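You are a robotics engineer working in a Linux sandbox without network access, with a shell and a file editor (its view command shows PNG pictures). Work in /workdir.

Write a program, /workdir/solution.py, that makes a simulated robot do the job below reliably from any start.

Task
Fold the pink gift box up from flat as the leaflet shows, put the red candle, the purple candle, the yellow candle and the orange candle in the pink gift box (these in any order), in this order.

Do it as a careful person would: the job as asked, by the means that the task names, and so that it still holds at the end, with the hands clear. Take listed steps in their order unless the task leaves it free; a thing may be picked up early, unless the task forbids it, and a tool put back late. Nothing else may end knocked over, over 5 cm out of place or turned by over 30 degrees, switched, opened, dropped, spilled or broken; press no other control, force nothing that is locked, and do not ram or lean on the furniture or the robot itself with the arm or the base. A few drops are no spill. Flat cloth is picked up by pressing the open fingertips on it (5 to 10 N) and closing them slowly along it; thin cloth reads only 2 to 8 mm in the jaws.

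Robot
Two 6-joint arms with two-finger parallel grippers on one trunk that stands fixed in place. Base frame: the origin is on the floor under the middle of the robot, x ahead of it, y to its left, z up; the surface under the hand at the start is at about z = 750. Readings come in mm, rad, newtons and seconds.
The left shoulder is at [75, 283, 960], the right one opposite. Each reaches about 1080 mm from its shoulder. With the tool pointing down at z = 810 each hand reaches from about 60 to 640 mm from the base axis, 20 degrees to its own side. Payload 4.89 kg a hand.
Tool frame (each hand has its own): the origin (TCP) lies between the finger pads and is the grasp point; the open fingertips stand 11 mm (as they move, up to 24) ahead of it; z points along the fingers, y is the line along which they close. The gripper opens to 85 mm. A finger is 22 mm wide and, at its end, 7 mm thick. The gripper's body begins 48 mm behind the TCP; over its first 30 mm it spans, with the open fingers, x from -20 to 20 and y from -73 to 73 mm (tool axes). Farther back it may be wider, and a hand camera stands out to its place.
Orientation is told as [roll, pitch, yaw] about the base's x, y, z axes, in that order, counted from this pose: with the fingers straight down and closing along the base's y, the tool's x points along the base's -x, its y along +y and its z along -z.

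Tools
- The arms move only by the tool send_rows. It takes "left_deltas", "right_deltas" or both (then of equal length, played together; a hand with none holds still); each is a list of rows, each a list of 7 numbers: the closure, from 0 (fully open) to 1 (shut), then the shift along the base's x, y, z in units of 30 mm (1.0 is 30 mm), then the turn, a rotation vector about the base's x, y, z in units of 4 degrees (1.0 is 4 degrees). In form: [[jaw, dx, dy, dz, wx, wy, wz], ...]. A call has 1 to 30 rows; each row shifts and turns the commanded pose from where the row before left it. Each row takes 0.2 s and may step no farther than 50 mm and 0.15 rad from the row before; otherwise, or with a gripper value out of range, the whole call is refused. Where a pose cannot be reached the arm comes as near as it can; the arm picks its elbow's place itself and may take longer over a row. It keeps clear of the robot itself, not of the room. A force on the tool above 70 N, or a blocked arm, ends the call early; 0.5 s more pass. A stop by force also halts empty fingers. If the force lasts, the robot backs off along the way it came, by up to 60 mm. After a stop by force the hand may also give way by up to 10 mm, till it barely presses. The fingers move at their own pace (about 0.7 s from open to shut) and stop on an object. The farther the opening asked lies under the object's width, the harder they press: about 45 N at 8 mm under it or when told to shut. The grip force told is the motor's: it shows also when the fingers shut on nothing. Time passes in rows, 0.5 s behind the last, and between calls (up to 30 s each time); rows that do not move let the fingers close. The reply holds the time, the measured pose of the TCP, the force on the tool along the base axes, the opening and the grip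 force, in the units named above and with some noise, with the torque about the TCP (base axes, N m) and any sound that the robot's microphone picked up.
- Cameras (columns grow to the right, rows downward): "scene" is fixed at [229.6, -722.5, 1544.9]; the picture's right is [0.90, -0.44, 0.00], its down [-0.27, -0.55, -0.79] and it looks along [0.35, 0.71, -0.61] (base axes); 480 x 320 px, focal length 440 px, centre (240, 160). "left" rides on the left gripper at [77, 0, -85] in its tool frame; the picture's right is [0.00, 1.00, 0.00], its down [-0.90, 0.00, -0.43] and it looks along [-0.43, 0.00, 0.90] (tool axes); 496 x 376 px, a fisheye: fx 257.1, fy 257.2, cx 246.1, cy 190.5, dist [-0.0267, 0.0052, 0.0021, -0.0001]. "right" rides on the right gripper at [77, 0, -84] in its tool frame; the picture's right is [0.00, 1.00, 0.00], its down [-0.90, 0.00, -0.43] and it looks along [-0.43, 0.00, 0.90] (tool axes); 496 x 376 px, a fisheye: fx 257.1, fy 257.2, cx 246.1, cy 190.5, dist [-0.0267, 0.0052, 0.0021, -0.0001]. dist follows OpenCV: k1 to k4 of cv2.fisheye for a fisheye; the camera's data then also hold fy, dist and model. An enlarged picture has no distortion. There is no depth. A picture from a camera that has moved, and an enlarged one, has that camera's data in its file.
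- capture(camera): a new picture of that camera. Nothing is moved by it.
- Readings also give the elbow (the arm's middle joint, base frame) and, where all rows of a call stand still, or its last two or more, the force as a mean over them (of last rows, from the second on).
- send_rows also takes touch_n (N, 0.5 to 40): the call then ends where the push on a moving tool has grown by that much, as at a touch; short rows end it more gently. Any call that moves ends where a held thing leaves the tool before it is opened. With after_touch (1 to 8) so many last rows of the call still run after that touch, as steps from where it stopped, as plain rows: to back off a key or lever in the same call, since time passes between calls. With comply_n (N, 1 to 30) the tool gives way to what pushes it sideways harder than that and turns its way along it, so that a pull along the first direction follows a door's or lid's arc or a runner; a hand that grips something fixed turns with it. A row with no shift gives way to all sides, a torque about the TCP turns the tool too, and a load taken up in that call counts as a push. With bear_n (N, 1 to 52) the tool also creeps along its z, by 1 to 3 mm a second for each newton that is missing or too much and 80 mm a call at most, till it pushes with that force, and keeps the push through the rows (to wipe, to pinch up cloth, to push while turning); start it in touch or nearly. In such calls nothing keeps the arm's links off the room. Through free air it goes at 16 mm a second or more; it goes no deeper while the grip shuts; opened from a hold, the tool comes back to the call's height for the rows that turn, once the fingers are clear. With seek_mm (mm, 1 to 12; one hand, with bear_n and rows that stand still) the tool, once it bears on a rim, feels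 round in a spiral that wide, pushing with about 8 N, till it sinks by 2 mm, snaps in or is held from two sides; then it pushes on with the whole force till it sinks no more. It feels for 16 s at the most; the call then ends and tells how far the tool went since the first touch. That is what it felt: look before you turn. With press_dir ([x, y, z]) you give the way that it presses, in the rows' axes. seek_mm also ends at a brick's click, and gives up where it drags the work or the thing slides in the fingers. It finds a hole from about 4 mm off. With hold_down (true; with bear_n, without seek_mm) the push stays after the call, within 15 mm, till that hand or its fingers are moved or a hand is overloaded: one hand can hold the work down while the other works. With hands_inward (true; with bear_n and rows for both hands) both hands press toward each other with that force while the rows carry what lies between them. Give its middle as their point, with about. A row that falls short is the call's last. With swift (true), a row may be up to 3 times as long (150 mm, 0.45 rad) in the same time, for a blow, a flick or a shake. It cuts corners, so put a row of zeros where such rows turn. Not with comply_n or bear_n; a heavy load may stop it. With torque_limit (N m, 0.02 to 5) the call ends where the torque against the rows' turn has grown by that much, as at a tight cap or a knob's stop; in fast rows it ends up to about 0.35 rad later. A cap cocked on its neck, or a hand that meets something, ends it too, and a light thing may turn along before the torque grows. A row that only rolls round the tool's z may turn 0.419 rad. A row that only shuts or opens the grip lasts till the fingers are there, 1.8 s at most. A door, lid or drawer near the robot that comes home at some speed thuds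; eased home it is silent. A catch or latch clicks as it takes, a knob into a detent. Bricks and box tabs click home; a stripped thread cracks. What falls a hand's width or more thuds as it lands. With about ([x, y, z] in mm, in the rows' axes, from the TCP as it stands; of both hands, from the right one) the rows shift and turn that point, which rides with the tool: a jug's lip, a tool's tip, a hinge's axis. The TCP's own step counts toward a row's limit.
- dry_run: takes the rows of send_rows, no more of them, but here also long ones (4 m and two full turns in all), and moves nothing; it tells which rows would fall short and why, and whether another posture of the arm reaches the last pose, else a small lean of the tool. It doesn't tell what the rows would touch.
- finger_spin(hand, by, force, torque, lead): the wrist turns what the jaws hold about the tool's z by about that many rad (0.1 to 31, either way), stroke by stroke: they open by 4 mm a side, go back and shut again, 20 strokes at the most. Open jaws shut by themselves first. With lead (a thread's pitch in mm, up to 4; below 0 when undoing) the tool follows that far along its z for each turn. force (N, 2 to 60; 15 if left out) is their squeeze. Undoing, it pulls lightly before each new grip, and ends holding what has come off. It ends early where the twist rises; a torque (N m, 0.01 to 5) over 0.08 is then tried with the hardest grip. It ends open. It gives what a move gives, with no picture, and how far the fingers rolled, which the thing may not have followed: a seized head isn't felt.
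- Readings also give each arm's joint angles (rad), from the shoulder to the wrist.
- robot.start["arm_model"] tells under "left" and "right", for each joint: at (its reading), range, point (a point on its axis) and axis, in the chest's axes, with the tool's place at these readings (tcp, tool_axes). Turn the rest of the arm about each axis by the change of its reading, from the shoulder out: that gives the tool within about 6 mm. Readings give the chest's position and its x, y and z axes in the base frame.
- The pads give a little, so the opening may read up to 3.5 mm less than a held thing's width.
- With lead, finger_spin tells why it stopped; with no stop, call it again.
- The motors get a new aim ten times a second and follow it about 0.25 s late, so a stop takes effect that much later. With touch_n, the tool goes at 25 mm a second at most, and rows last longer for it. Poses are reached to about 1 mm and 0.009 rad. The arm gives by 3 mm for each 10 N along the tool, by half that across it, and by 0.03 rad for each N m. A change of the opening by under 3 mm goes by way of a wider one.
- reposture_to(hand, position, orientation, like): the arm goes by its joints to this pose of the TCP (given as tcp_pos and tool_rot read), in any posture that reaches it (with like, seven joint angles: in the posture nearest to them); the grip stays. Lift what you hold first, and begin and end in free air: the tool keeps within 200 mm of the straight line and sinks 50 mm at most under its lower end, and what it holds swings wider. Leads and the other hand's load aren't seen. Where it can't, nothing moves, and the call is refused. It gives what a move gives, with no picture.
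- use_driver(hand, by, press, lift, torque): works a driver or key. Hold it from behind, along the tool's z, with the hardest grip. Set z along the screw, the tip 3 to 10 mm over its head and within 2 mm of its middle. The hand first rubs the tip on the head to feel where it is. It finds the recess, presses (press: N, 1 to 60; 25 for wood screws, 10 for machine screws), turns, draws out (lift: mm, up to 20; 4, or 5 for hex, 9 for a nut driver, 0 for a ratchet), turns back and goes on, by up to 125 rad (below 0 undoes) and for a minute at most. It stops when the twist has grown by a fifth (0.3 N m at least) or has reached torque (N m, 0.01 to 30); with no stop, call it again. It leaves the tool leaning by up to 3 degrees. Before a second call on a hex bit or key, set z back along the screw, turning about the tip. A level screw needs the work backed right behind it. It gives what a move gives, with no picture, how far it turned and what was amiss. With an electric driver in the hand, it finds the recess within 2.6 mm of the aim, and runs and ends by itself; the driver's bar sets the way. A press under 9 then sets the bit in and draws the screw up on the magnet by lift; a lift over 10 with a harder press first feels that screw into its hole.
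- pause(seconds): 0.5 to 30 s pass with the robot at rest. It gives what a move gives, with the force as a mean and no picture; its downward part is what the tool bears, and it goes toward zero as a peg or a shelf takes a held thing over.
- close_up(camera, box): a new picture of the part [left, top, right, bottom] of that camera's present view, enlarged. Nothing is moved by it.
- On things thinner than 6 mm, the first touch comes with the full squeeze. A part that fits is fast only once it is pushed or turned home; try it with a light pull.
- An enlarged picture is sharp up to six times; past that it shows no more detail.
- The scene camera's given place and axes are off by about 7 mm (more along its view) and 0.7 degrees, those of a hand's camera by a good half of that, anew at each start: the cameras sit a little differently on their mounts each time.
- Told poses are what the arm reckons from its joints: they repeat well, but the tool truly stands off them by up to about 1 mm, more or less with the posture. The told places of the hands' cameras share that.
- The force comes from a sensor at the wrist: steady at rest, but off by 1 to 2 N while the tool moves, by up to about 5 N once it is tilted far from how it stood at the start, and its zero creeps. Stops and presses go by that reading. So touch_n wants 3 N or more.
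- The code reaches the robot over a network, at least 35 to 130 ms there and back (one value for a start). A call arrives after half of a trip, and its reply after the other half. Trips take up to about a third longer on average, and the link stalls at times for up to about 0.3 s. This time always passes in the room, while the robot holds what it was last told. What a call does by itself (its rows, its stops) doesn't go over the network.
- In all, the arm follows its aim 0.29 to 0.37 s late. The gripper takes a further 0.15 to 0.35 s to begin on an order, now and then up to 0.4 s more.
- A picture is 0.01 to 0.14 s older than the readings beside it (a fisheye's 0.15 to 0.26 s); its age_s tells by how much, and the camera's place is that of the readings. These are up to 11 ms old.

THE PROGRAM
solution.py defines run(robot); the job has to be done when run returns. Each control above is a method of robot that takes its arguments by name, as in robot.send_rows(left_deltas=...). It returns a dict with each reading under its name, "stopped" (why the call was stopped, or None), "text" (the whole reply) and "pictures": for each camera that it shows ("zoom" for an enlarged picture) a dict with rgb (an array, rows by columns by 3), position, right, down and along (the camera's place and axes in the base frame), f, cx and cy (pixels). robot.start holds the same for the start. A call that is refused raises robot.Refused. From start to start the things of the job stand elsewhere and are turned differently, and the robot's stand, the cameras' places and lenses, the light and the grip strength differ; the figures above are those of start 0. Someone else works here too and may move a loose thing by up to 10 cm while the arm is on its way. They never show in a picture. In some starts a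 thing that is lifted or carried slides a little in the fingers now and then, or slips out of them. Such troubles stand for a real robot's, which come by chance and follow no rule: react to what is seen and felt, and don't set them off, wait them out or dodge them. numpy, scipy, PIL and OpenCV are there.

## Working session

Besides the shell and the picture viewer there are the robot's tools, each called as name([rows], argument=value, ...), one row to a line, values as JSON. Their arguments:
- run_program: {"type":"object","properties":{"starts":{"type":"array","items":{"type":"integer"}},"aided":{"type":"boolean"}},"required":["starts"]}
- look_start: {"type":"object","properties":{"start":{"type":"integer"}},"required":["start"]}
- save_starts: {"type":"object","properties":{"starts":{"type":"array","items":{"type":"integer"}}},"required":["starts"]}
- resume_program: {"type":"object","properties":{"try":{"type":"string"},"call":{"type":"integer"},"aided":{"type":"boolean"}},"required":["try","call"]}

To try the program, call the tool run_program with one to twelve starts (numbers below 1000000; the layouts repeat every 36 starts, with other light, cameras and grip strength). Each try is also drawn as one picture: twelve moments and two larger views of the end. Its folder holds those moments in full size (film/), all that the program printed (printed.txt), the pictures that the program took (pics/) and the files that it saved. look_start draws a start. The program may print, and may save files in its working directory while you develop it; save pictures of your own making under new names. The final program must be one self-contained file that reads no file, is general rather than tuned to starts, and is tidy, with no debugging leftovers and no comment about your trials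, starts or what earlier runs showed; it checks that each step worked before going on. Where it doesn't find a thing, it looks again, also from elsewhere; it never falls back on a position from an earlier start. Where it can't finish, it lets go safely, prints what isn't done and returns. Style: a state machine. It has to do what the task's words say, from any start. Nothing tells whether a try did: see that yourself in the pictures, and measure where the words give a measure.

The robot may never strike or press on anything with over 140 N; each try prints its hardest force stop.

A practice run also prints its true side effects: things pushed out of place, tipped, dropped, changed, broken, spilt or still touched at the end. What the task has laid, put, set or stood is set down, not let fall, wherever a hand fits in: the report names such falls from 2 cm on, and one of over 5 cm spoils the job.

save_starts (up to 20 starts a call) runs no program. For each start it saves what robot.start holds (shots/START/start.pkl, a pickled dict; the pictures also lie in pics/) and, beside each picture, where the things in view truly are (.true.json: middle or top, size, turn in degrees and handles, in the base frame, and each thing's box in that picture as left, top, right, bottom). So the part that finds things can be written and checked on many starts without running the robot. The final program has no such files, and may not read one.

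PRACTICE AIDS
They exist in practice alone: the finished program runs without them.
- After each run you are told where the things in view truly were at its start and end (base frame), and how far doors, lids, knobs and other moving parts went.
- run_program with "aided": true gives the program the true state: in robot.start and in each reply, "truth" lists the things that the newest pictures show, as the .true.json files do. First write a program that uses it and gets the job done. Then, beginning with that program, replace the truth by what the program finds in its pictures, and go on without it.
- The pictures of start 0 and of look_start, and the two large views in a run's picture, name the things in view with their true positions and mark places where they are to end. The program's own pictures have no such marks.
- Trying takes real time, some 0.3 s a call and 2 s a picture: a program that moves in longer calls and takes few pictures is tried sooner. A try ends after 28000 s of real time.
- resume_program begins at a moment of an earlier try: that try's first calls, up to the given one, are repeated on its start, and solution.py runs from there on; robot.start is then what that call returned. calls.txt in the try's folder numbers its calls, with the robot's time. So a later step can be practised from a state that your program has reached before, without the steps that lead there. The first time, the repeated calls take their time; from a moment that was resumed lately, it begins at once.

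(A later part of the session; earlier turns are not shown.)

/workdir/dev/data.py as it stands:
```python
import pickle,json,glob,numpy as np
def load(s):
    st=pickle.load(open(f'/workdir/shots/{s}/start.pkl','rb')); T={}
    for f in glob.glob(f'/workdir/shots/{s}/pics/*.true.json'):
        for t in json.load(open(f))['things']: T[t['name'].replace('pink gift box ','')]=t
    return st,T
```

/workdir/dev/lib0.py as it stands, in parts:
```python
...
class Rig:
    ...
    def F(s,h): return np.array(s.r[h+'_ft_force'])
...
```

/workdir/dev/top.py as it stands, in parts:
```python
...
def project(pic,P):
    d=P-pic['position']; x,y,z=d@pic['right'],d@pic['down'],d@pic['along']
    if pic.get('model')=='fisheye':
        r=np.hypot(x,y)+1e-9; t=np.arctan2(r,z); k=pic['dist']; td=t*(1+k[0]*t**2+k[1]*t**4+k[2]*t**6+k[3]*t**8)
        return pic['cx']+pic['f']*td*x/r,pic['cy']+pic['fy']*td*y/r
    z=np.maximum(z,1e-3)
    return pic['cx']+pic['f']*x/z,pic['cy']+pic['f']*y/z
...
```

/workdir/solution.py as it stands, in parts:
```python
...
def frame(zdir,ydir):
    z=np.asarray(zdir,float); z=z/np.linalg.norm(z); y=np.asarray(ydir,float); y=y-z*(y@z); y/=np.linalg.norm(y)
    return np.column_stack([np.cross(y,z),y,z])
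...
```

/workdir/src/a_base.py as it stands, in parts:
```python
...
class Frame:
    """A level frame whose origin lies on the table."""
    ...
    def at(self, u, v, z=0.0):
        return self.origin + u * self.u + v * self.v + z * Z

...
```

View /tmp/a.png

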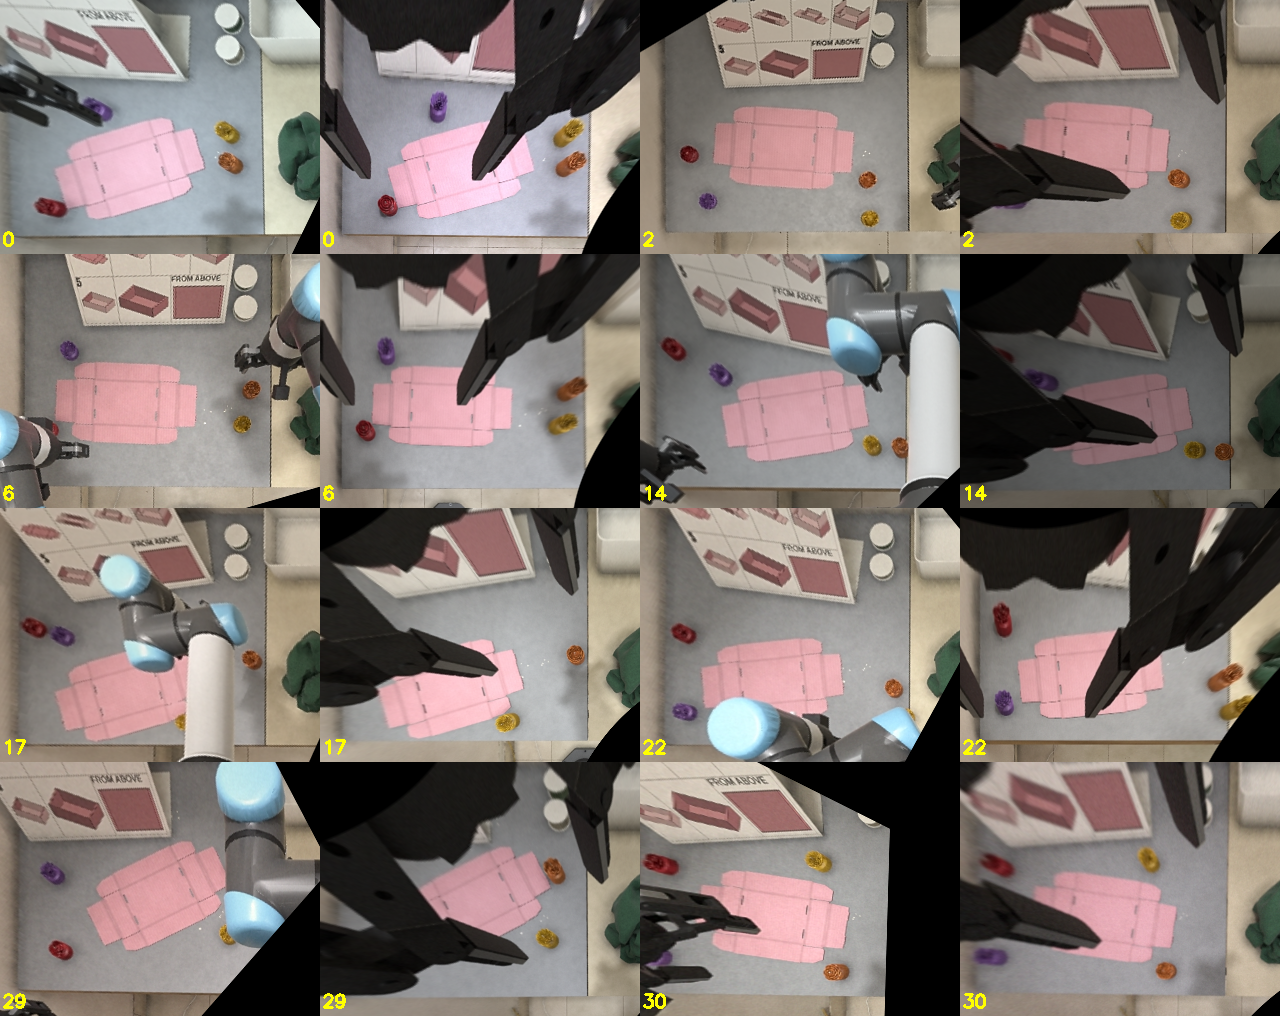

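```bash
cd /workdir; python - <<'E'
import sys; sys.path.insert(0,'dev')
from data import load
import cv2,numpy as np,glob
st,T=load(1); im=st['pictures']['scene']['rgb']; a=cv2.resize(im[30:180,250:430],None,fx=4,fy=4,interpolation=cv2.INTER_CUBIC)
fs=sorted(glob.glob('runs/037_start34/pics/*.png'))[3:5]+sorted(glob.glob('runs/011_start22/pics/*.png'))[3:5]; print(fs)
b=np.vstack([np.hstack([cv2.resize(cv2.imread(f)[...,::-1],(396,300)) for f in fs[i:i+2]]) for i in (0,2)])
cv2.imwrite('/tmp/a.png',np.hstack([a,b])[...,::-1])
E
ls runs/011_start22/pics | head -30; ls runs/034_start3/pics runs/033_start3/pics | grep png | tr '\n' ' '; cat runs/034_start3/pics/$(ls runs/034_start3/pics | grep json | tail -1)
```

```text
['runs/037_start34/pics/002_right.png', 'runs/037_start34/pics/007_right.png', 'runs/011_start22/pics/004_right.png', 'runs/011_start22/pics/005_zoom.png']
000_left.json
000_left.png
000_right.json
000_right.png
000_scene.json
000_scene.png
004_right.json
004_right.png
005_zoom.json
005_zoom.png
007_right.json
007_right.png
008_zoom.json
008_zoom.png
011_right.json
011_right.png
012_zoom.json
012_zoom.png
000_left.png 000_right.png 000_scene.png 010_right.png 035_right.png 040_right.png 074_right.png 076_left.png 109_right.png 110_left.png 129_right.png 132_right.png 134_right.png 136_right.png 138_right.png 146_right.png 147_left.png {"position": [453.2, 311.1, 946.6], "right": [0.3247, 0.9458, 0.0024], "down": [0.8534, -0.2941, 0.4303], "along": [0.4077, -0.1377, -0.9027], "f": 257.1, "cx": 246.1, "cy": 190.5, "fy": 257.2, "dist": [-0.0267, 0.0052, 0.0021, -0.0001], "model": "fisheye", "age_s": 0.18}
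```

View /tmp/a.png

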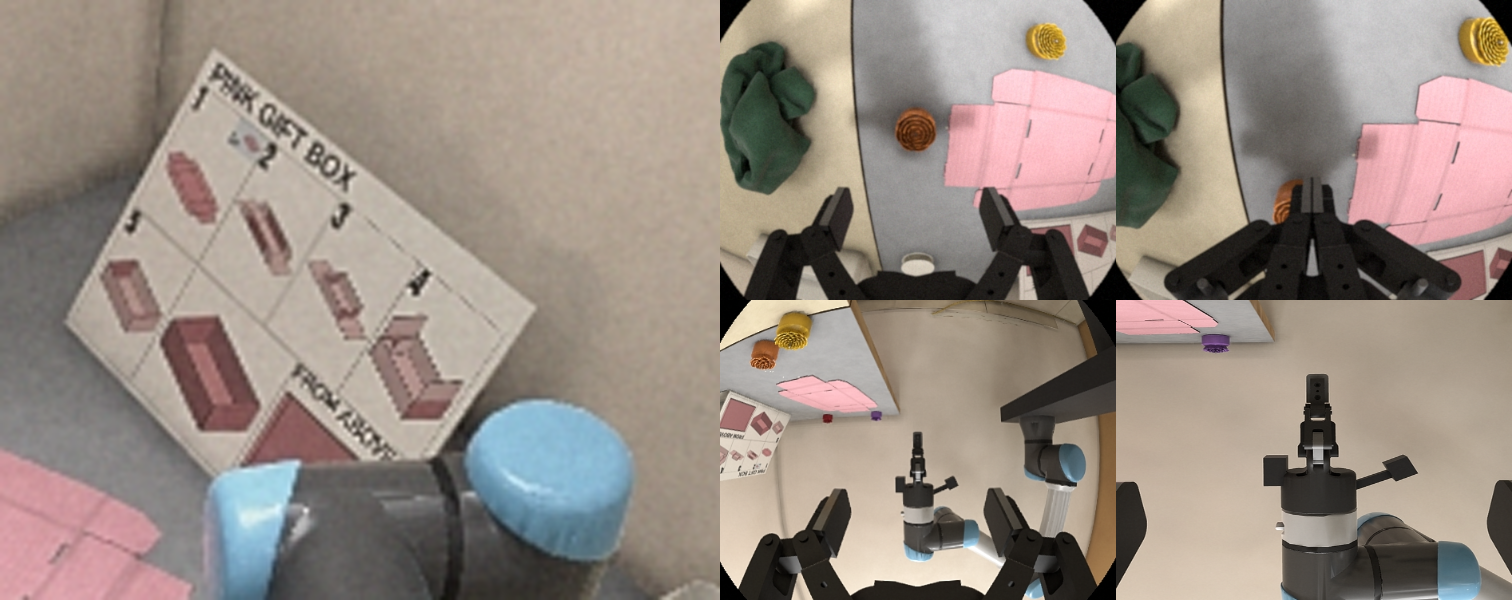

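```bash
cd /workdir; cat > /tmp/t4.py <<'E'
import sys,pickle; sys.path.insert(0,'/workdir/dev')
exec(open('/workdir/src/a_base.py').read())
from data import load
from top import project
st,T=load(1); pic=st['pictures']['scene']; F=Frame(*pickle.load(open('dev/desks.pkl','rb'))[1])
px=np.array([(65,322),(212,47),(537,305),(215,478)])/4+(250,30)-.4
def res(q):
    L=Frame(*F.at(q[0],q[1])[:2],F.yaw+q[2]); up=q[3]*L.u+q[4]*Z
    P=np.array([L.at(0,0),L.at(0,0)+up,L.at(0,-q[5])+up,L.at(0,-q[6])])
    return (np.stack(project(pic,P),-1)-px).ravel()
r=least_squares(res,[450,-100,0,100,250,430,200]); print(r.x.round(),r.fun.round(1))
E
python /tmp/t4.py; sed -n 1,12p runs/033_start3/printed.txt | cut -c1-220; grep -n "table\|at " runs/033_start3/printed.txt | cut -c1-150 | head -20;  head -c 1500 runs/033_start3/calls.txt
```

```text
[ 488. -166.   -0.  146.  263.  417.  248.] [-0.1  0.1  0.  -0.1 -0.   0.   0.1 -0.1]
  load right 4 [ 0.3  1.4 35.5] want [ 0.  0. 38.] [478.2 148.8 774. ]
  load right 2 [-7.7  2.7 38.7] want [-8.5  3.1 38. ] [478.4 148.7 773.9]
table 0.1 [0.3 0.3 3.9]
  load left 1 [17.1 -7.5  0.2] want [17.9 -6.5  2. ] [614.5 143.2 774.9]
  at 1.1 z 0.6
top F [13.3 -5.3  6.1]  box [496.0, 197.0, 751.0] -109.0 t0 | bw=42.8
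free F [-0.4  0.3 -0.4]  box [496.0, 197.0, 751.0] -109.0 t0 | bw=17.9
second F [ 3.5 -0.4  0.8]  box [496.0, 197.0, 751.0] -109.0 t0 | bw=88.6
over F [ 6.1 -5.5 12.1]  box [496.0, 197.0, 751.0] -109.0 t0 | bw=144.5 lbe=-21.2 rbe=-21.2
wait F [ 5.1 -4.4  9.9]  box [496.0, 197.0, 751.0] -109.0 t0 | bw=146.7 lbe=-27.9 rbe=-27.9
done F [ 0.1 -0.2  0. ]  box [496.0, 197.0, 751.0] -109.0 t0 | bw=86.1 lbe=-12.3 rbe=-12.3
[-5.9  2.8 37.9]
3:table 0.1 [0.3 0.3 3.9]
5:  at 1.1 z 0.6
1 2.3 s send_rows
2 4.7 s send_rows
3 6.8 s send_rows
4 9.2 s send_rows
5 11.1 s send_rows
6 12.7 s send_rows
7 14.1 s send_rows
8 14.2 s capture
9 15.8 s send_rows
10 17.3 s send_rows
11 20.6 s send_rows
12 23.5 s send_rows
13 25.5 s send_rows
14 27.8 s send_rows
15 29.6 s send_rows
16 33.5 s send_rows
17 34.7 s send_rows
18 36.0 s send_rows
19 36.8 s send_rows
20 40.3 s send_rows
21 41.1 s send_rows
22 42.2 s send_rows
23 46.2 s send_rows
24 52.8 s pause
25 54.6 s send_rows
26 55.7 s send_rows
27 55.7 s capture
28 56.6 s send_rows
29 58.6 s send_rows
```

```bash
cd /workdir; cat >> dev/data.py <<'E'
def pic(f):
    import cv2
    d=json.load(open(f[:-4]+'.json')); d={k:(np.array(v) if isinstance(v,list) else v) for k,v in d.items()}; d['rgb']=cv2.imread(f)[...,::-1].copy(); return d
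E
cat > /tmp/t5.py <<'E'
import sys,pickle,glob; sys.path.insert(0,'/workdir/dev')
exec(open('/workdir/src/a_base.py').read())
from data import load,pic
from top import project
out=[]
for s,p in ((34,pic('runs/037_start34/pics/002_right.png')),(3,load(3)[0]['pictures']['left']),(19,load(19)[0]['pictures']['left'])):
    st,T=load(s); b=T['pink gift box']; F=Frame(*b['centre'][:2],b['yaw'])
    a,bb=np.arange(-225,225,1/3),np.arange(135,-135,-1/3); U,V=np.meshgrid(a,bb); P=F.out(np.stack([U,V,U*0+2.8],-1))
    x,y=project(p,P); im=cv2.remap(p['rgb'],x.astype('f'),y.astype('f'),cv2.INTER_CUBIC); out.append(im)
cv2.imwrite('/tmp/a.png',np.vstack(out[:2])[...,::-1])
E
python /tmp/t5.py
```

```text
(no output)
```

View /tmp/a.png

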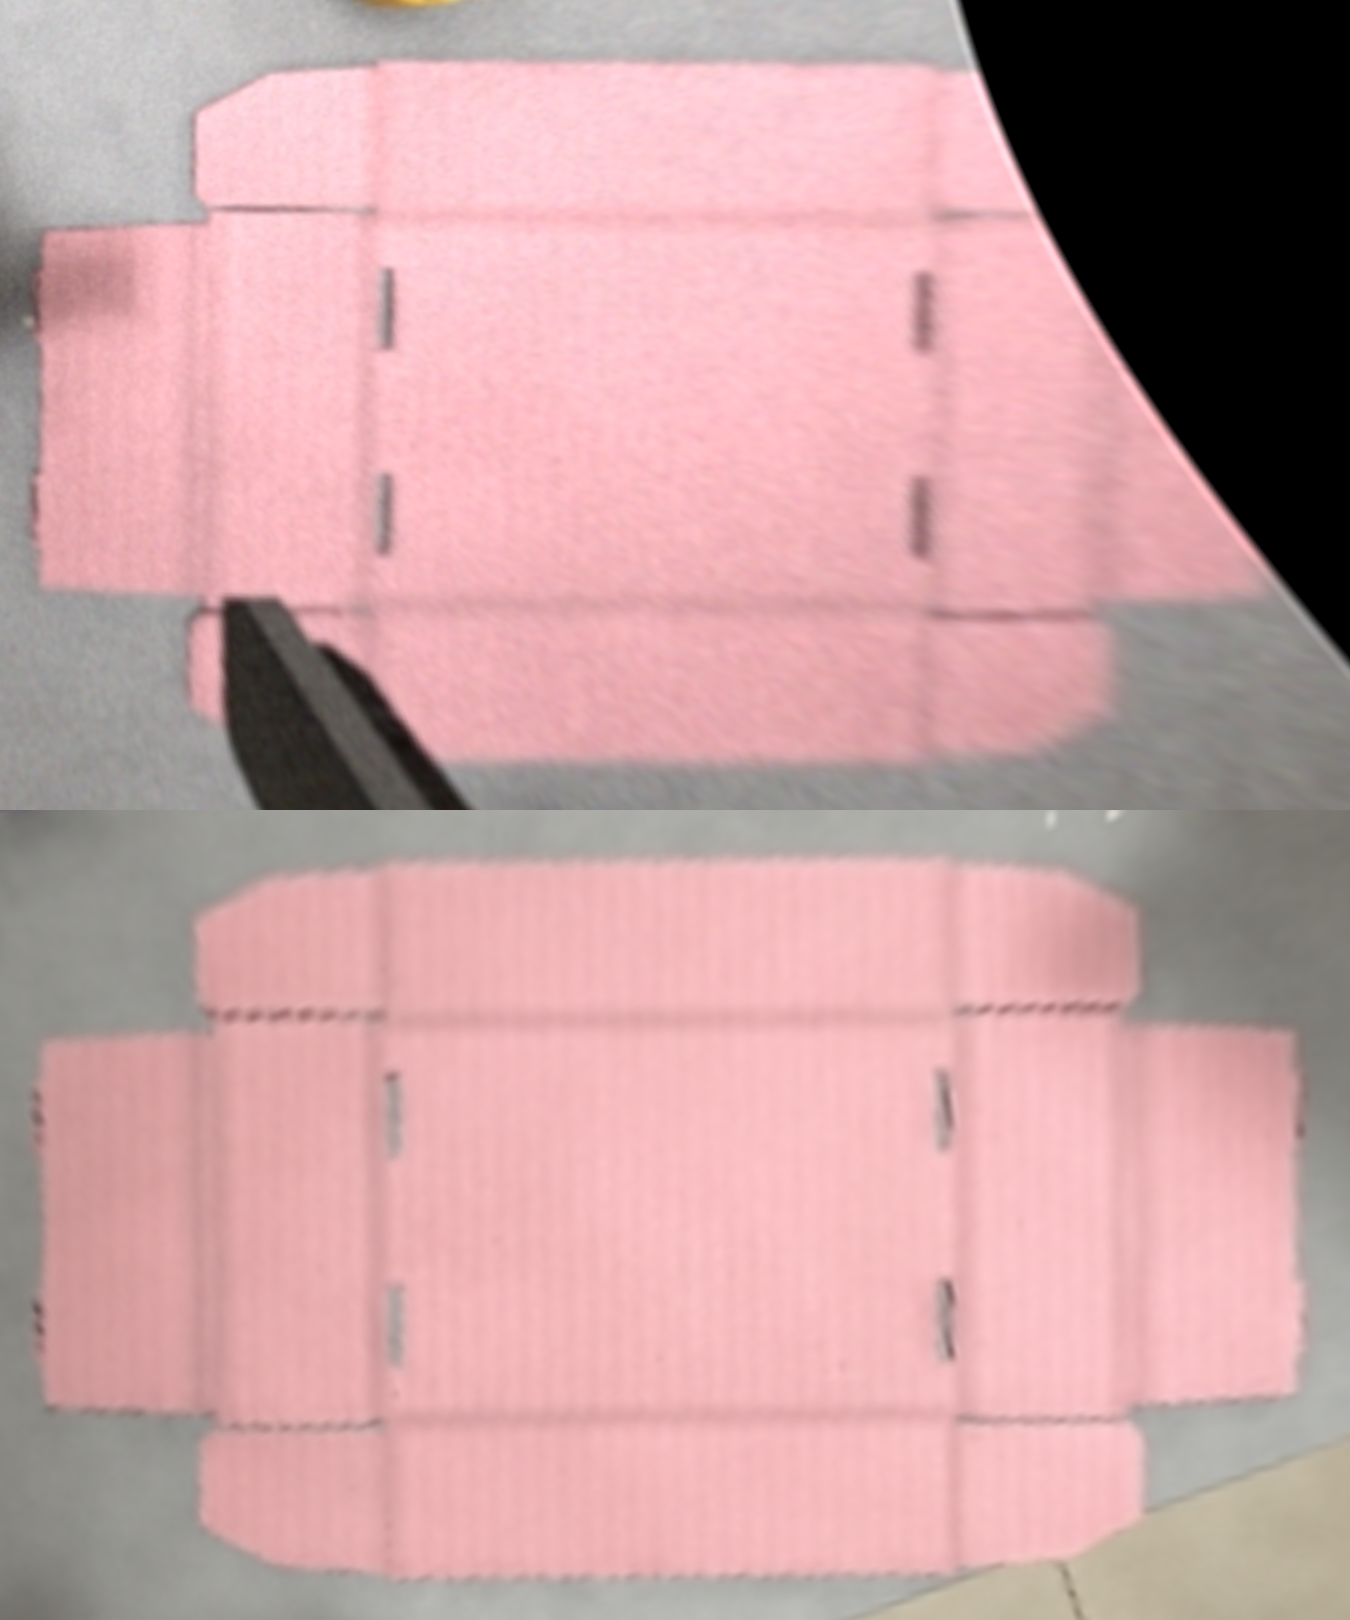

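```bash
cd /workdir; cat > src/a_base.py <<'E'
"""Fold the pink gift box from flat and put the four candles into it.

One hand, the holder, pins the box to the table while the other, the worker,
folds it.  Lengths are in mm, angles in degrees, forces in N.  The box's frame
has u along the long walls, v across them and z up from the table.
"""
from collections import namedtuple
from itertools import product

import cv2
import numpy as np
from scipy.optimize import least_squares
from scipy.spatial.transform import Rotation

TABLE = 750.0
X, Y, Z = np.eye(3)
HANDS = ("left", "right")
SIGNS = (1, -1)

# The blank, measured between the middles of its creases.
CARD = 2.8
HALF_U, HALF_V = 98.3, 66.5
WALL, EAR_U = 53.4, 95.0
STRIP, FLAP = 6.8, 111.2
EAR_OUTLINE = ((0, 1.5), (58, 1.5), (62, 5), (62, 35.5), (37, 49), (0, 51.5))

CANDLES = ("red", "purple", "yellow", "orange")
CANDLE_R, CANDLE_H = 24.0, 39.0
DESK_WIDTH = 740.0
LEAFLET_WIDTH, LEAFLET_LENGTH, LEAFLET_LEAN = 420.0, 297.0, 30.0


class Setback(Exception):
    """A step went wrong in a way that a fresh look and a new try may mend."""


# ------------------------------------------------------------------ geometry

def cos(deg):
    return np.cos(np.radians(deg))


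def sin(deg):
    return np.sin(np.radians(deg))


def norm(a):
    return np.linalg.norm(a, axis=-1)


def heading(deg):
    """The level unit vector at this angle from x."""
    return np.array([cos(deg), sin(deg), 0.0])


def bearing(a):
    return float(np.degrees(np.arctan2(a[1], a[0])))


def wrap(deg, period=360.0):
    return (deg + period / 2) % period - period / 2


def rotation(vector):
    """The matrix of a rotation vector in degrees."""
    return Rotation.from_rotvec(np.radians(vector)).as_matrix()


def turn_between(start, end):
    """The rotation vector (degrees, base axes) from one orientation to another."""
    return np.degrees(Rotation.from_matrix(end @ start.T).as_rotvec())


def grid(a, b):
    """Points on the table's level for all pairs of two coordinates."""
    u, v = np.meshgrid(a, b, indexing="ij")
    return np.stack([u, v, np.zeros(u.shape)], -1)


def cuboid_gap(points, low, high):
    """The distance of points from an upright cuboid; below zero inside it."""
    beyond = np.maximum(np.subtract(low, points), np.subtract(points, high))
    return norm(np.maximum(beyond, 0)) + np.minimum(beyond.max(-1), 0)


class Frame:
    """A level frame whose origin lies on the table."""

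    def __init__(self, point, yaw):
        self.origin = np.array([point[0], point[1], TABLE])
        self.yaw = float(yaw)
        c, s = cos(yaw), sin(yaw)
        self.axes = np.array([[c, -s, 0.0], [s, c, 0.0], [0.0, 0.0, 1.0]])
        self.u, self.v = self.axes[:, 0], self.axes[:, 1]

    def at(self, u, v=0.0, z=0.0):
        return self.origin + u * self.u + v * self.v + z * Z

    def out(self, local):
        return self.origin + np.asarray(local) @ self.axes.T

    def into(self, points):
        return (np.asarray(points) - self.origin) @ self.axes

    def moved(self, du=0.0, dv=0.0, dyaw=0.0):
        return Frame(self.at(du, dv), self.yaw + dyaw)

    def apart(self, other):
        """How far the rim of a box in this frame is from that in the other."""
        return norm(self.origin - other.origin) + 2 * abs(wrap(self.yaw - other.yaw))


E
cat > src/b_arm.py <<'E'
# ------------------------------------------------------------------ the arms

def finger_length(opening):
    """How far the fingertips stand ahead of the TCP at this opening."""
    return np.sqrt(57.5 ** 2 - (opening / 2 - 5.65) ** 2) - 33.0


class Pose(namedtuple("Pose", "tcp axes opening")):
    """A hand's TCP, tool axes and opening."""

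    @property
    def tip(self):
        return self.tcp + self.axes[:, 2] * finger_length(self.opening)

    def shifted(self, shift):
        return Pose(self.tcp + shift, self.axes, self.opening)

    def opened(self, opening):
        return Pose(self.tcp, self.axes, opening)

    def at_height(self, height):
        """This pose with the fingertips at least so high over the table."""
        return self.shifted(Z * max(0.0, TABLE + height - self.tip[2]))


def fingertips(point, axes, opening=0.0):
    return Pose(point - axes[:, 2] * finger_length(opening), axes, opening)


def pointing_down(camera, lean=0.0):
    """Tool axes with the camera at this bearing and the hand leaning toward it."""
    side = heading(camera)
    x = cos(lean) * side - sin(lean) * Z
    z = -sin(lean) * side - cos(lean) * Z
    return np.column_stack([x, heading(camera - 90), z])


def swing(start, end, long_way=False, step=25.0):
    """Poses from one to another: a straight shift, a tilt and a roll of the tool."""
    z0, z1 = start.axes[:, 2], end.axes[:, 2]
    tilt = np.cross(z0, z1)
    tilt = tilt * np.degrees(np.arctan2(norm(tilt), z0 @ z1)) / max(norm(tilt), 1e-9)
    roll = turn_between(rotation(tilt) @ start.axes, end.axes) @ z1
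    if long_way:
        roll -= 360 * np.sign(roll)
    count = int(max(norm(end.tcp - start.tcp) / step, np.hypot(roll, norm(tilt)) / 7.5)) + 1
    share = np.arange(1, count + 1)[:, None] / count
    axes = rotation(share * tilt) @ rotation(share * roll * z0) @ start.axes
    return [Pose(start.tcp + s * (end.tcp - start.tcp), a, end.opening)
            for s, a in zip(share[:, 0], axes)]


Shape = namedtuple("Shape", "centres radii reachable")


def shape_gap(a, b):
    """The clearance between every pose of one shape and every pose of another."""
    p, q = a.centres.reshape(-1, 3), b.centres.reshape(-1, 3)
    squares = (p ** 2).sum(1)[:, None] + (q ** 2).sum(1) - 2 * p @ q.T
    distance = np.sqrt(np.maximum(squares, 0)).reshape(a.centres.shape[:2] + b.centres.shape[:2])
    return ((distance - b.radii).min(3) - a.radii[:, None]).min(1)


class Arm:
    """Where an arm's links are for given poses of its hand, as spheres."""

    UPPER, FORE, SIDE, WRIST, TOOL = 425.0, 392.0, 134.0, 100.0, 242.0
    # On the hand: x, y when shut, y when open, z from the TCP, radius.
    FINGER = ((4, 3, 45, 8, 7), (-4, 3, 45, 8, 7), (0, 4, 46, -6, 11), (0, 15, 56, -24, 14),
              (0, 27, 57, -44, 17), (0, 45, 55, -66, 19), (0, 15, 19, -66, 21))
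    BODY = ((0, 0, 0, -95, 30), (0, 0, 0, -125, 40), (0, 0, 0, -160, 42), (0, 0, 0, -200, 42),
            (-41, 0, 0, -112, 19), (55, 0, 0, -110, 11), (82, 0, 0, -101, 23))

    def __init__(self, name, start):
        self.name = name
        self.base = np.add(start["chest position"], start["arm_model"][name]["point"][0])
        self.inward = 1.0 if name == "right" else -1.0
        finger = np.array(self.FINGER, float)
        self.hand = np.vstack([finger, finger * (1, -1, -1, 1, 1), self.BODY])

    def distance(self, point):
        return norm((point - self.base)[..., :2])

    def home(self, point):
        """The bearing from a point to this arm's base."""
        return bearing(self.base - point)

    def shape(self, poses):
        tcp = np.array([p.tcp for p in poses])
        axes = np.array([p.axes for p in poses])
        opening = np.array([p.opening for p in poses])[:, None] / 85
        x, z = axes[:, :, 0], axes[:, :, 2]
        wrist3 = tcp - self.TOOL * z
        out = wrist3 - self.base
        radius = np.maximum(norm(out[:, :2]), self.SIDE + 1)
        pan = np.arctan2(out[:, 1], out[:, 0]) - self.inward * np.arcsin(self.SIDE / radius)
        ahead = np.column_stack([np.cos(pan), np.sin(pan), 0 * pan])
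        inner = self.inward * np.cross(Z, ahead)
        link = self.inward * np.cross(z, inner)
        link /= norm(link)[:, None]
        wrist2 = wrist3 - self.WRIST * link
        wrist1 = wrist2 - 127 * inner
        far, high = ((wrist1 - self.base) * ahead).sum(1), wrist1[:, 2] - self.base[2]
        span = np.hypot(far, high)
        bend = (self.UPPER ** 2 + span ** 2 - self.FORE ** 2) / (2 * self.UPPER * span)
        lift = (np.arctan2(high, far) + np.arccos(np.clip(bend, -1, 1)))[:, None]
        elbow = self.base + 7 * inner + self.UPPER * (np.cos(lift) * ahead + np.sin(lift) * Z)
        # The last joint cannot turn the camera straight away from the arm.
        reachable = ((span < self.UPPER + self.FORE - 12) & (span > 170) & (far > 110)
                     & ((link * x).sum(1) < cos(12)))
        shoulder = self.base + 138 * inner
        links = [(wrist3 - 12 * z, 44), (wrist2 + 20 * link, 44), (wrist2 - 18 * link, 44),
                 (wrist1 + 45 * inner, 44), (wrist1 - 28 * inner, 46)]
        links += [(wrist1 + s * (elbow - wrist1), 46) for s in np.arange(1, 7) / 7]
        links += [(elbow, 62), (elbow + 70 * inner, 62), (elbow + 145 * inner, 66)]
        links += [(shoulder + s * (elbow + 131 * inner - shoulder), 58) for s in np.arange(5) / 5]
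        hx, shut, wide, hz, radii = self.hand.T
        local = np.stack(np.broadcast_arrays(hx, shut + (wide - shut) * opening, hz), -1)
        centres = np.concatenate([tcp[:, None] + local @ axes.transpose(0, 2, 1),
                                  np.stack([c for c, _ in links], 1)], 1)
        return Shape(centres, np.concatenate([radii, [r for _, r in links]]), reachable)


E
cat > src/c_box.py <<'E'
# ------------------------------------------------------------------ the box

class Box(namedtuple("Box", "frame raised tucked closed")):
    """The box: its raised walls (by side), tucked ears (by end and side), closed ends."""

    def placed(self, frame):
        return self._replace(frame=frame)

    def with_more(self, **parts):
        return self._replace(**{key: getattr(self, key) | {part} for key, part in parts.items()})

    def facing(self, end):
        """The box's frame, turned so that u points to this end."""
        return self.frame.moved(dyaw=90 - 90 * end)

    def wall_hinge(self, side, u=0.0):
        """The frame on a long wall's crease whose u points outward."""
        return self.frame.moved(u, side * HALF_V, 90 * side)

    def end_hinge(self, end):
        return self.frame.moved(end * HALF_U, 0, 90 - 90 * end)

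    def footprint(self):
        """Cuboids (low, high) in the box's frame that cover all the card."""
        u = {e: HALF_U + (3 if e in self.closed else FLAP + 2) for e in SIGNS}
        cuboids = [((-u[-1], -HALF_V, -9), (u[1], HALF_V, 9))]
        for side in SIGNS:
            ear = {e: EAR_U + (0 if (e, side) in self.tucked else 62) for e in SIGNS}
            v = side * (HALF_V + (WALL if side not in self.raised else (ear[1] + ear[-1]) / 9 - 18))
            cuboids.append(((-ear[-1], min(v, 0), -9), (ear[1], max(v, 0), 9)))
        return cuboids

    def corners(self):
        return np.array([(u, v, 0) for low, high in self.footprint()
                         for u, v in product((low[0], high[0]), (low[1], high[1]))])

    def standing(self, folding=None):
        """Cuboids round the upright card, and round the sweep of a wall being folded."""
        spans = [(side, HALF_V - 2, HALF_V + 5, 55) for side in self.raised]
        if folding:
            spans += [(folding, v, HALF_V + WALL, z) for v, z in ((20, 30), (30, 44), (45, 55))]
        cuboids = []
        for side, v0, v1, z in spans:
            ear = {e: EAR_U + (0 if (e, side) in self.tucked else 62) for e in SIGNS}
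            low, high = sorted((side * v0, side * v1))
            cuboids.append(((-ear[-1], low, -9), (ear[1], high, z)))
        for end in self.closed:
            low, high = sorted((end * (HALF_U - 9), end * (HALF_U + 2)))
            cuboids.append(((low, -HALF_V, -9), (high, HALF_V, 56)))
        return cuboids

    def gap(self, cuboids, points):
        local = self.frame.into(points)
        return np.min([cuboid_gap(local, *c) for c in cuboids] + [999 + 0 * local[..., 0]], 0)

    def panels(self, angles=(87.0, 87.0)):
        """Each piece of card as (corners in the box's frame, whether its place is sure)."""
        pieces = [([(u * HALF_U, v * HALF_V, CARD) for u, v in ((1, 1), (1, -1), (-1, -1), (-1, 1))],
                   False)]
        for side, angle in zip(SIGNS, angles):
            up = side in self.raised
            angle, face = (angle, -CARD / 2) if up else (0.0, CARD / 2)
            along = np.array([0, side * cos(angle), sin(angle)])
            inward = np.array([0, -side * sin(angle), cos(angle)])
            foot = np.array([0, side * HALF_V, CARD / 2]) + face * inward
            pieces.append(([foot + u * EAR_U * X + r * WALL * along
                            for u, r in ((1, 0), (1, 1), (-1, 1), (-1, 0))], True))
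            for end in set(SIGNS) - self.closed:
                bend = 84 if (end, side) in self.tucked else -13 if up else 0
                ear = end * cos(bend) * X + sin(bend) * inward
                pieces.append(([foot + end * EAR_U * X + a * ear + r * along
                                for a, r in EAR_OUTLINE], not up))
        for end in SIGNS:
            if end in self.closed:
                profile = [(CARD / 2, HALF_V, 0), (CARD / 2, HALF_V, 55.5), (-8, HALF_V - 3, 55.5),
                           (-8, HALF_V - 3, 0)]
            else:
                profile = [(0, HALF_V, CARD), (WALL, HALF_V, CARD), (WALL, HALF_V - 3, CARD),
                           (FLAP, HALF_V - 5.5, CARD)]
            for (x0, v0, z0), (x1, v1, z1) in zip(profile, profile[1:]):
                u0, u1 = end * (HALF_U + x0), end * (HALF_U + x1)
                pieces.append(([(u0, v0, z0), (u1, v1, z1), (u1, -v1, z1), (u0, -v0, z0)], True))
        return [(np.array(corners, float), sure) for corners, sure in pieces]


E
cat > /tmp/t6.py <<'E'
import sys,pickle; sys.path.insert(0,'/workdir/dev')
for f in ('a_base','b_arm','c_box'): exec(open('/workdir/src/%s.py'%f).read())
from data import load
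np.set_printoptions(precision=1,suppress=True,linewidth=200)
print([round(finger_length(w),1) for w in (0,40,85)])
for s in (0,1):
    st,T=load(s)
    for h in HANDS:
        A=Arm(h,st); R=Rotation.from_euler('xyz',st[h+'_tool_rot']).as_matrix()@np.diag([-1,1,-1.])
        sh=A.shape([Pose(np.array(st[h+'_tcp_pos']),R,85)])
        print(sh.reachable,sh.centres[0,21+11],st[h+'_elbow'],len(sh.radii))
print(pointing_down(180),pointing_down(0,30),np.linalg.det(pointing_down(33,20)))
A=Arm('right',st)
for lean in (0,15,27,35,45,55):
    for cam,sg in ((180,1),(15,-1)):
        ok=A.shape([fingertips(A.base*(1,1,0)+(d,0,765),pointing_down(cam,sg*lean)) for d in range(700,1200,5)]).reachable; print(lean,cam,700+5*ok.sum(),end=' | ')
E
python /tmp/t6.py
cat > /tmp/t7.py <<'E'
import sys,pickle; sys.path.insert(0,'/workdir/dev')
for f in ('a_base','b_arm','c_box'): exec(open('/workdir/src/%s.py'%f).read())
from data import load,pic
from top import project
out=[]
for f in ('004_right','007_right','011_right'):
    p=pic('runs/011_start22/pics/%s.png'%f); out.append(p['rgb'])
for f in ('005_zoom','008_zoom','012_zoom'):
    p=pic('runs/011_start22/pics/%s.png'%f); out.append(cv2.resize(p['rgb'],(496,376)))
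cv2.imwrite('/tmp/a.png',np.vstack([np.hstack(out[:3]),np.hstack(out[3:])])[...,::-1])
E
python /tmp/t7.py; cat runs/011_start22/printed.txt | head; tail -12 runs/011_start22/solution.py
```

```text
[np.float64(24.2), np.float64(22.7), np.float64(11.1)]
[ True] [ -27.   403.1 1375.8] [-27.0, 403.1, 1376.0] 40
[ True] [ 147.7 -377.5 1373.8] [148.0, -376.9, 1374.0] 40
[ True] [ 256.3  304.6 1318.9] [255.9, 304.9, 1319.1] 40
[ True] [  51.8 -370.3 1382.1] [51.9, -370.0, 1382.0] 40
[[-1.  0.  0.]
 [ 0.  1. -0.]
 [ 0.  0. -1.]] [[ 0.9  0.  -0.5]
 [ 0.  -1.  -0. ]
 [-0.5  0.  -0.9]] 1.0000000000000002
0 180 915 | 0 15 915 | 15 180 980 | 15 15 980 | 27 180 1030 | 27 15 1025 | 35 180 1050 | 35 15 1050 | 45 180 1075 | 45 15 1070 | 55 180 1085 | 55 15 1080 | import pickle
def run(robot):
    g=Rig(robot)
    out=[]
    Rr=rd([1,0,0],90-25.5)@frame(-Z,[-1,0,0])
    g.go('right',(np.array([520,-150,960.]),Rr,85))
    for yaw,w in [(0,0),(90,0),(90,45)]:
        g.go('left',(np.array([520,230,900.]),rd(Z,yaw)@R0,w),hold=4)
        pic=g.snap('right')['pictures']['right']
        z=g.zoom('right',g.pose('left')[0]+75*Z,360,pic)['pictures']['zoom']
        out.append((g.pose('left'),z))
    pickle.dump(out,open('hand.pkl','wb'))
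```

```bash
cd /workdir; cat > /tmp/t7.py <<'E'
import sys,pickle; sys.path.insert(0,'/workdir/dev')
for f in ('a_base','b_arm','c_box'): exec(open('/workdir/src/%s.py'%f).read())
from data import load,pic
from top import project
out=[]; st,T=load(22); A=Arm('left',st)
for f,(yaw,w) in zip(('005_zoom','008_zoom','012_zoom','004_right','007_right'),[(0,0),(90,0),(90,45),(0,0),(90,0)]):
    p=pic('runs/011_start22/pics/%s.png'%f); im=p['rgb'].copy(); k=1
    if 'right' in f: k=2; im=cv2.resize(im,None,fx=2,fy=2,interpolation=cv2.INTER_CUBIC)
    sh=A.shape([Pose(np.array([520,230,900.]),pointing_down(180+yaw),w)]); x,y=project(p,sh.centres[0])
    for a,b,r,c in zip(x,y,sh.radii,sh.centres[0]): cv2.circle(im,(int(a*k),int(b*k)),int(k*r*p['f']/norm(c-p['position'])),(0,255,0),1)
    if k==2: im=im[250:752,330:992]
    out.append(cv2.resize(im,(int(im.shape[1]*500/im.shape[0]),500)))
a=np.hstack([o[:,100:-40] for o in out[:3]]); b=np.hstack(out[3:]); W=max(a.shape[1],b.shape[1]); pad=lambda i:np.pad(i,((0,0),(0,W-i.shape[1]),(0,0)))
cv2.imwrite('/tmp/a.png',np.vstack([pad(a),pad(b)])[...,::-1])
E
python /tmp/t7.py
```

```text
(no output)
```

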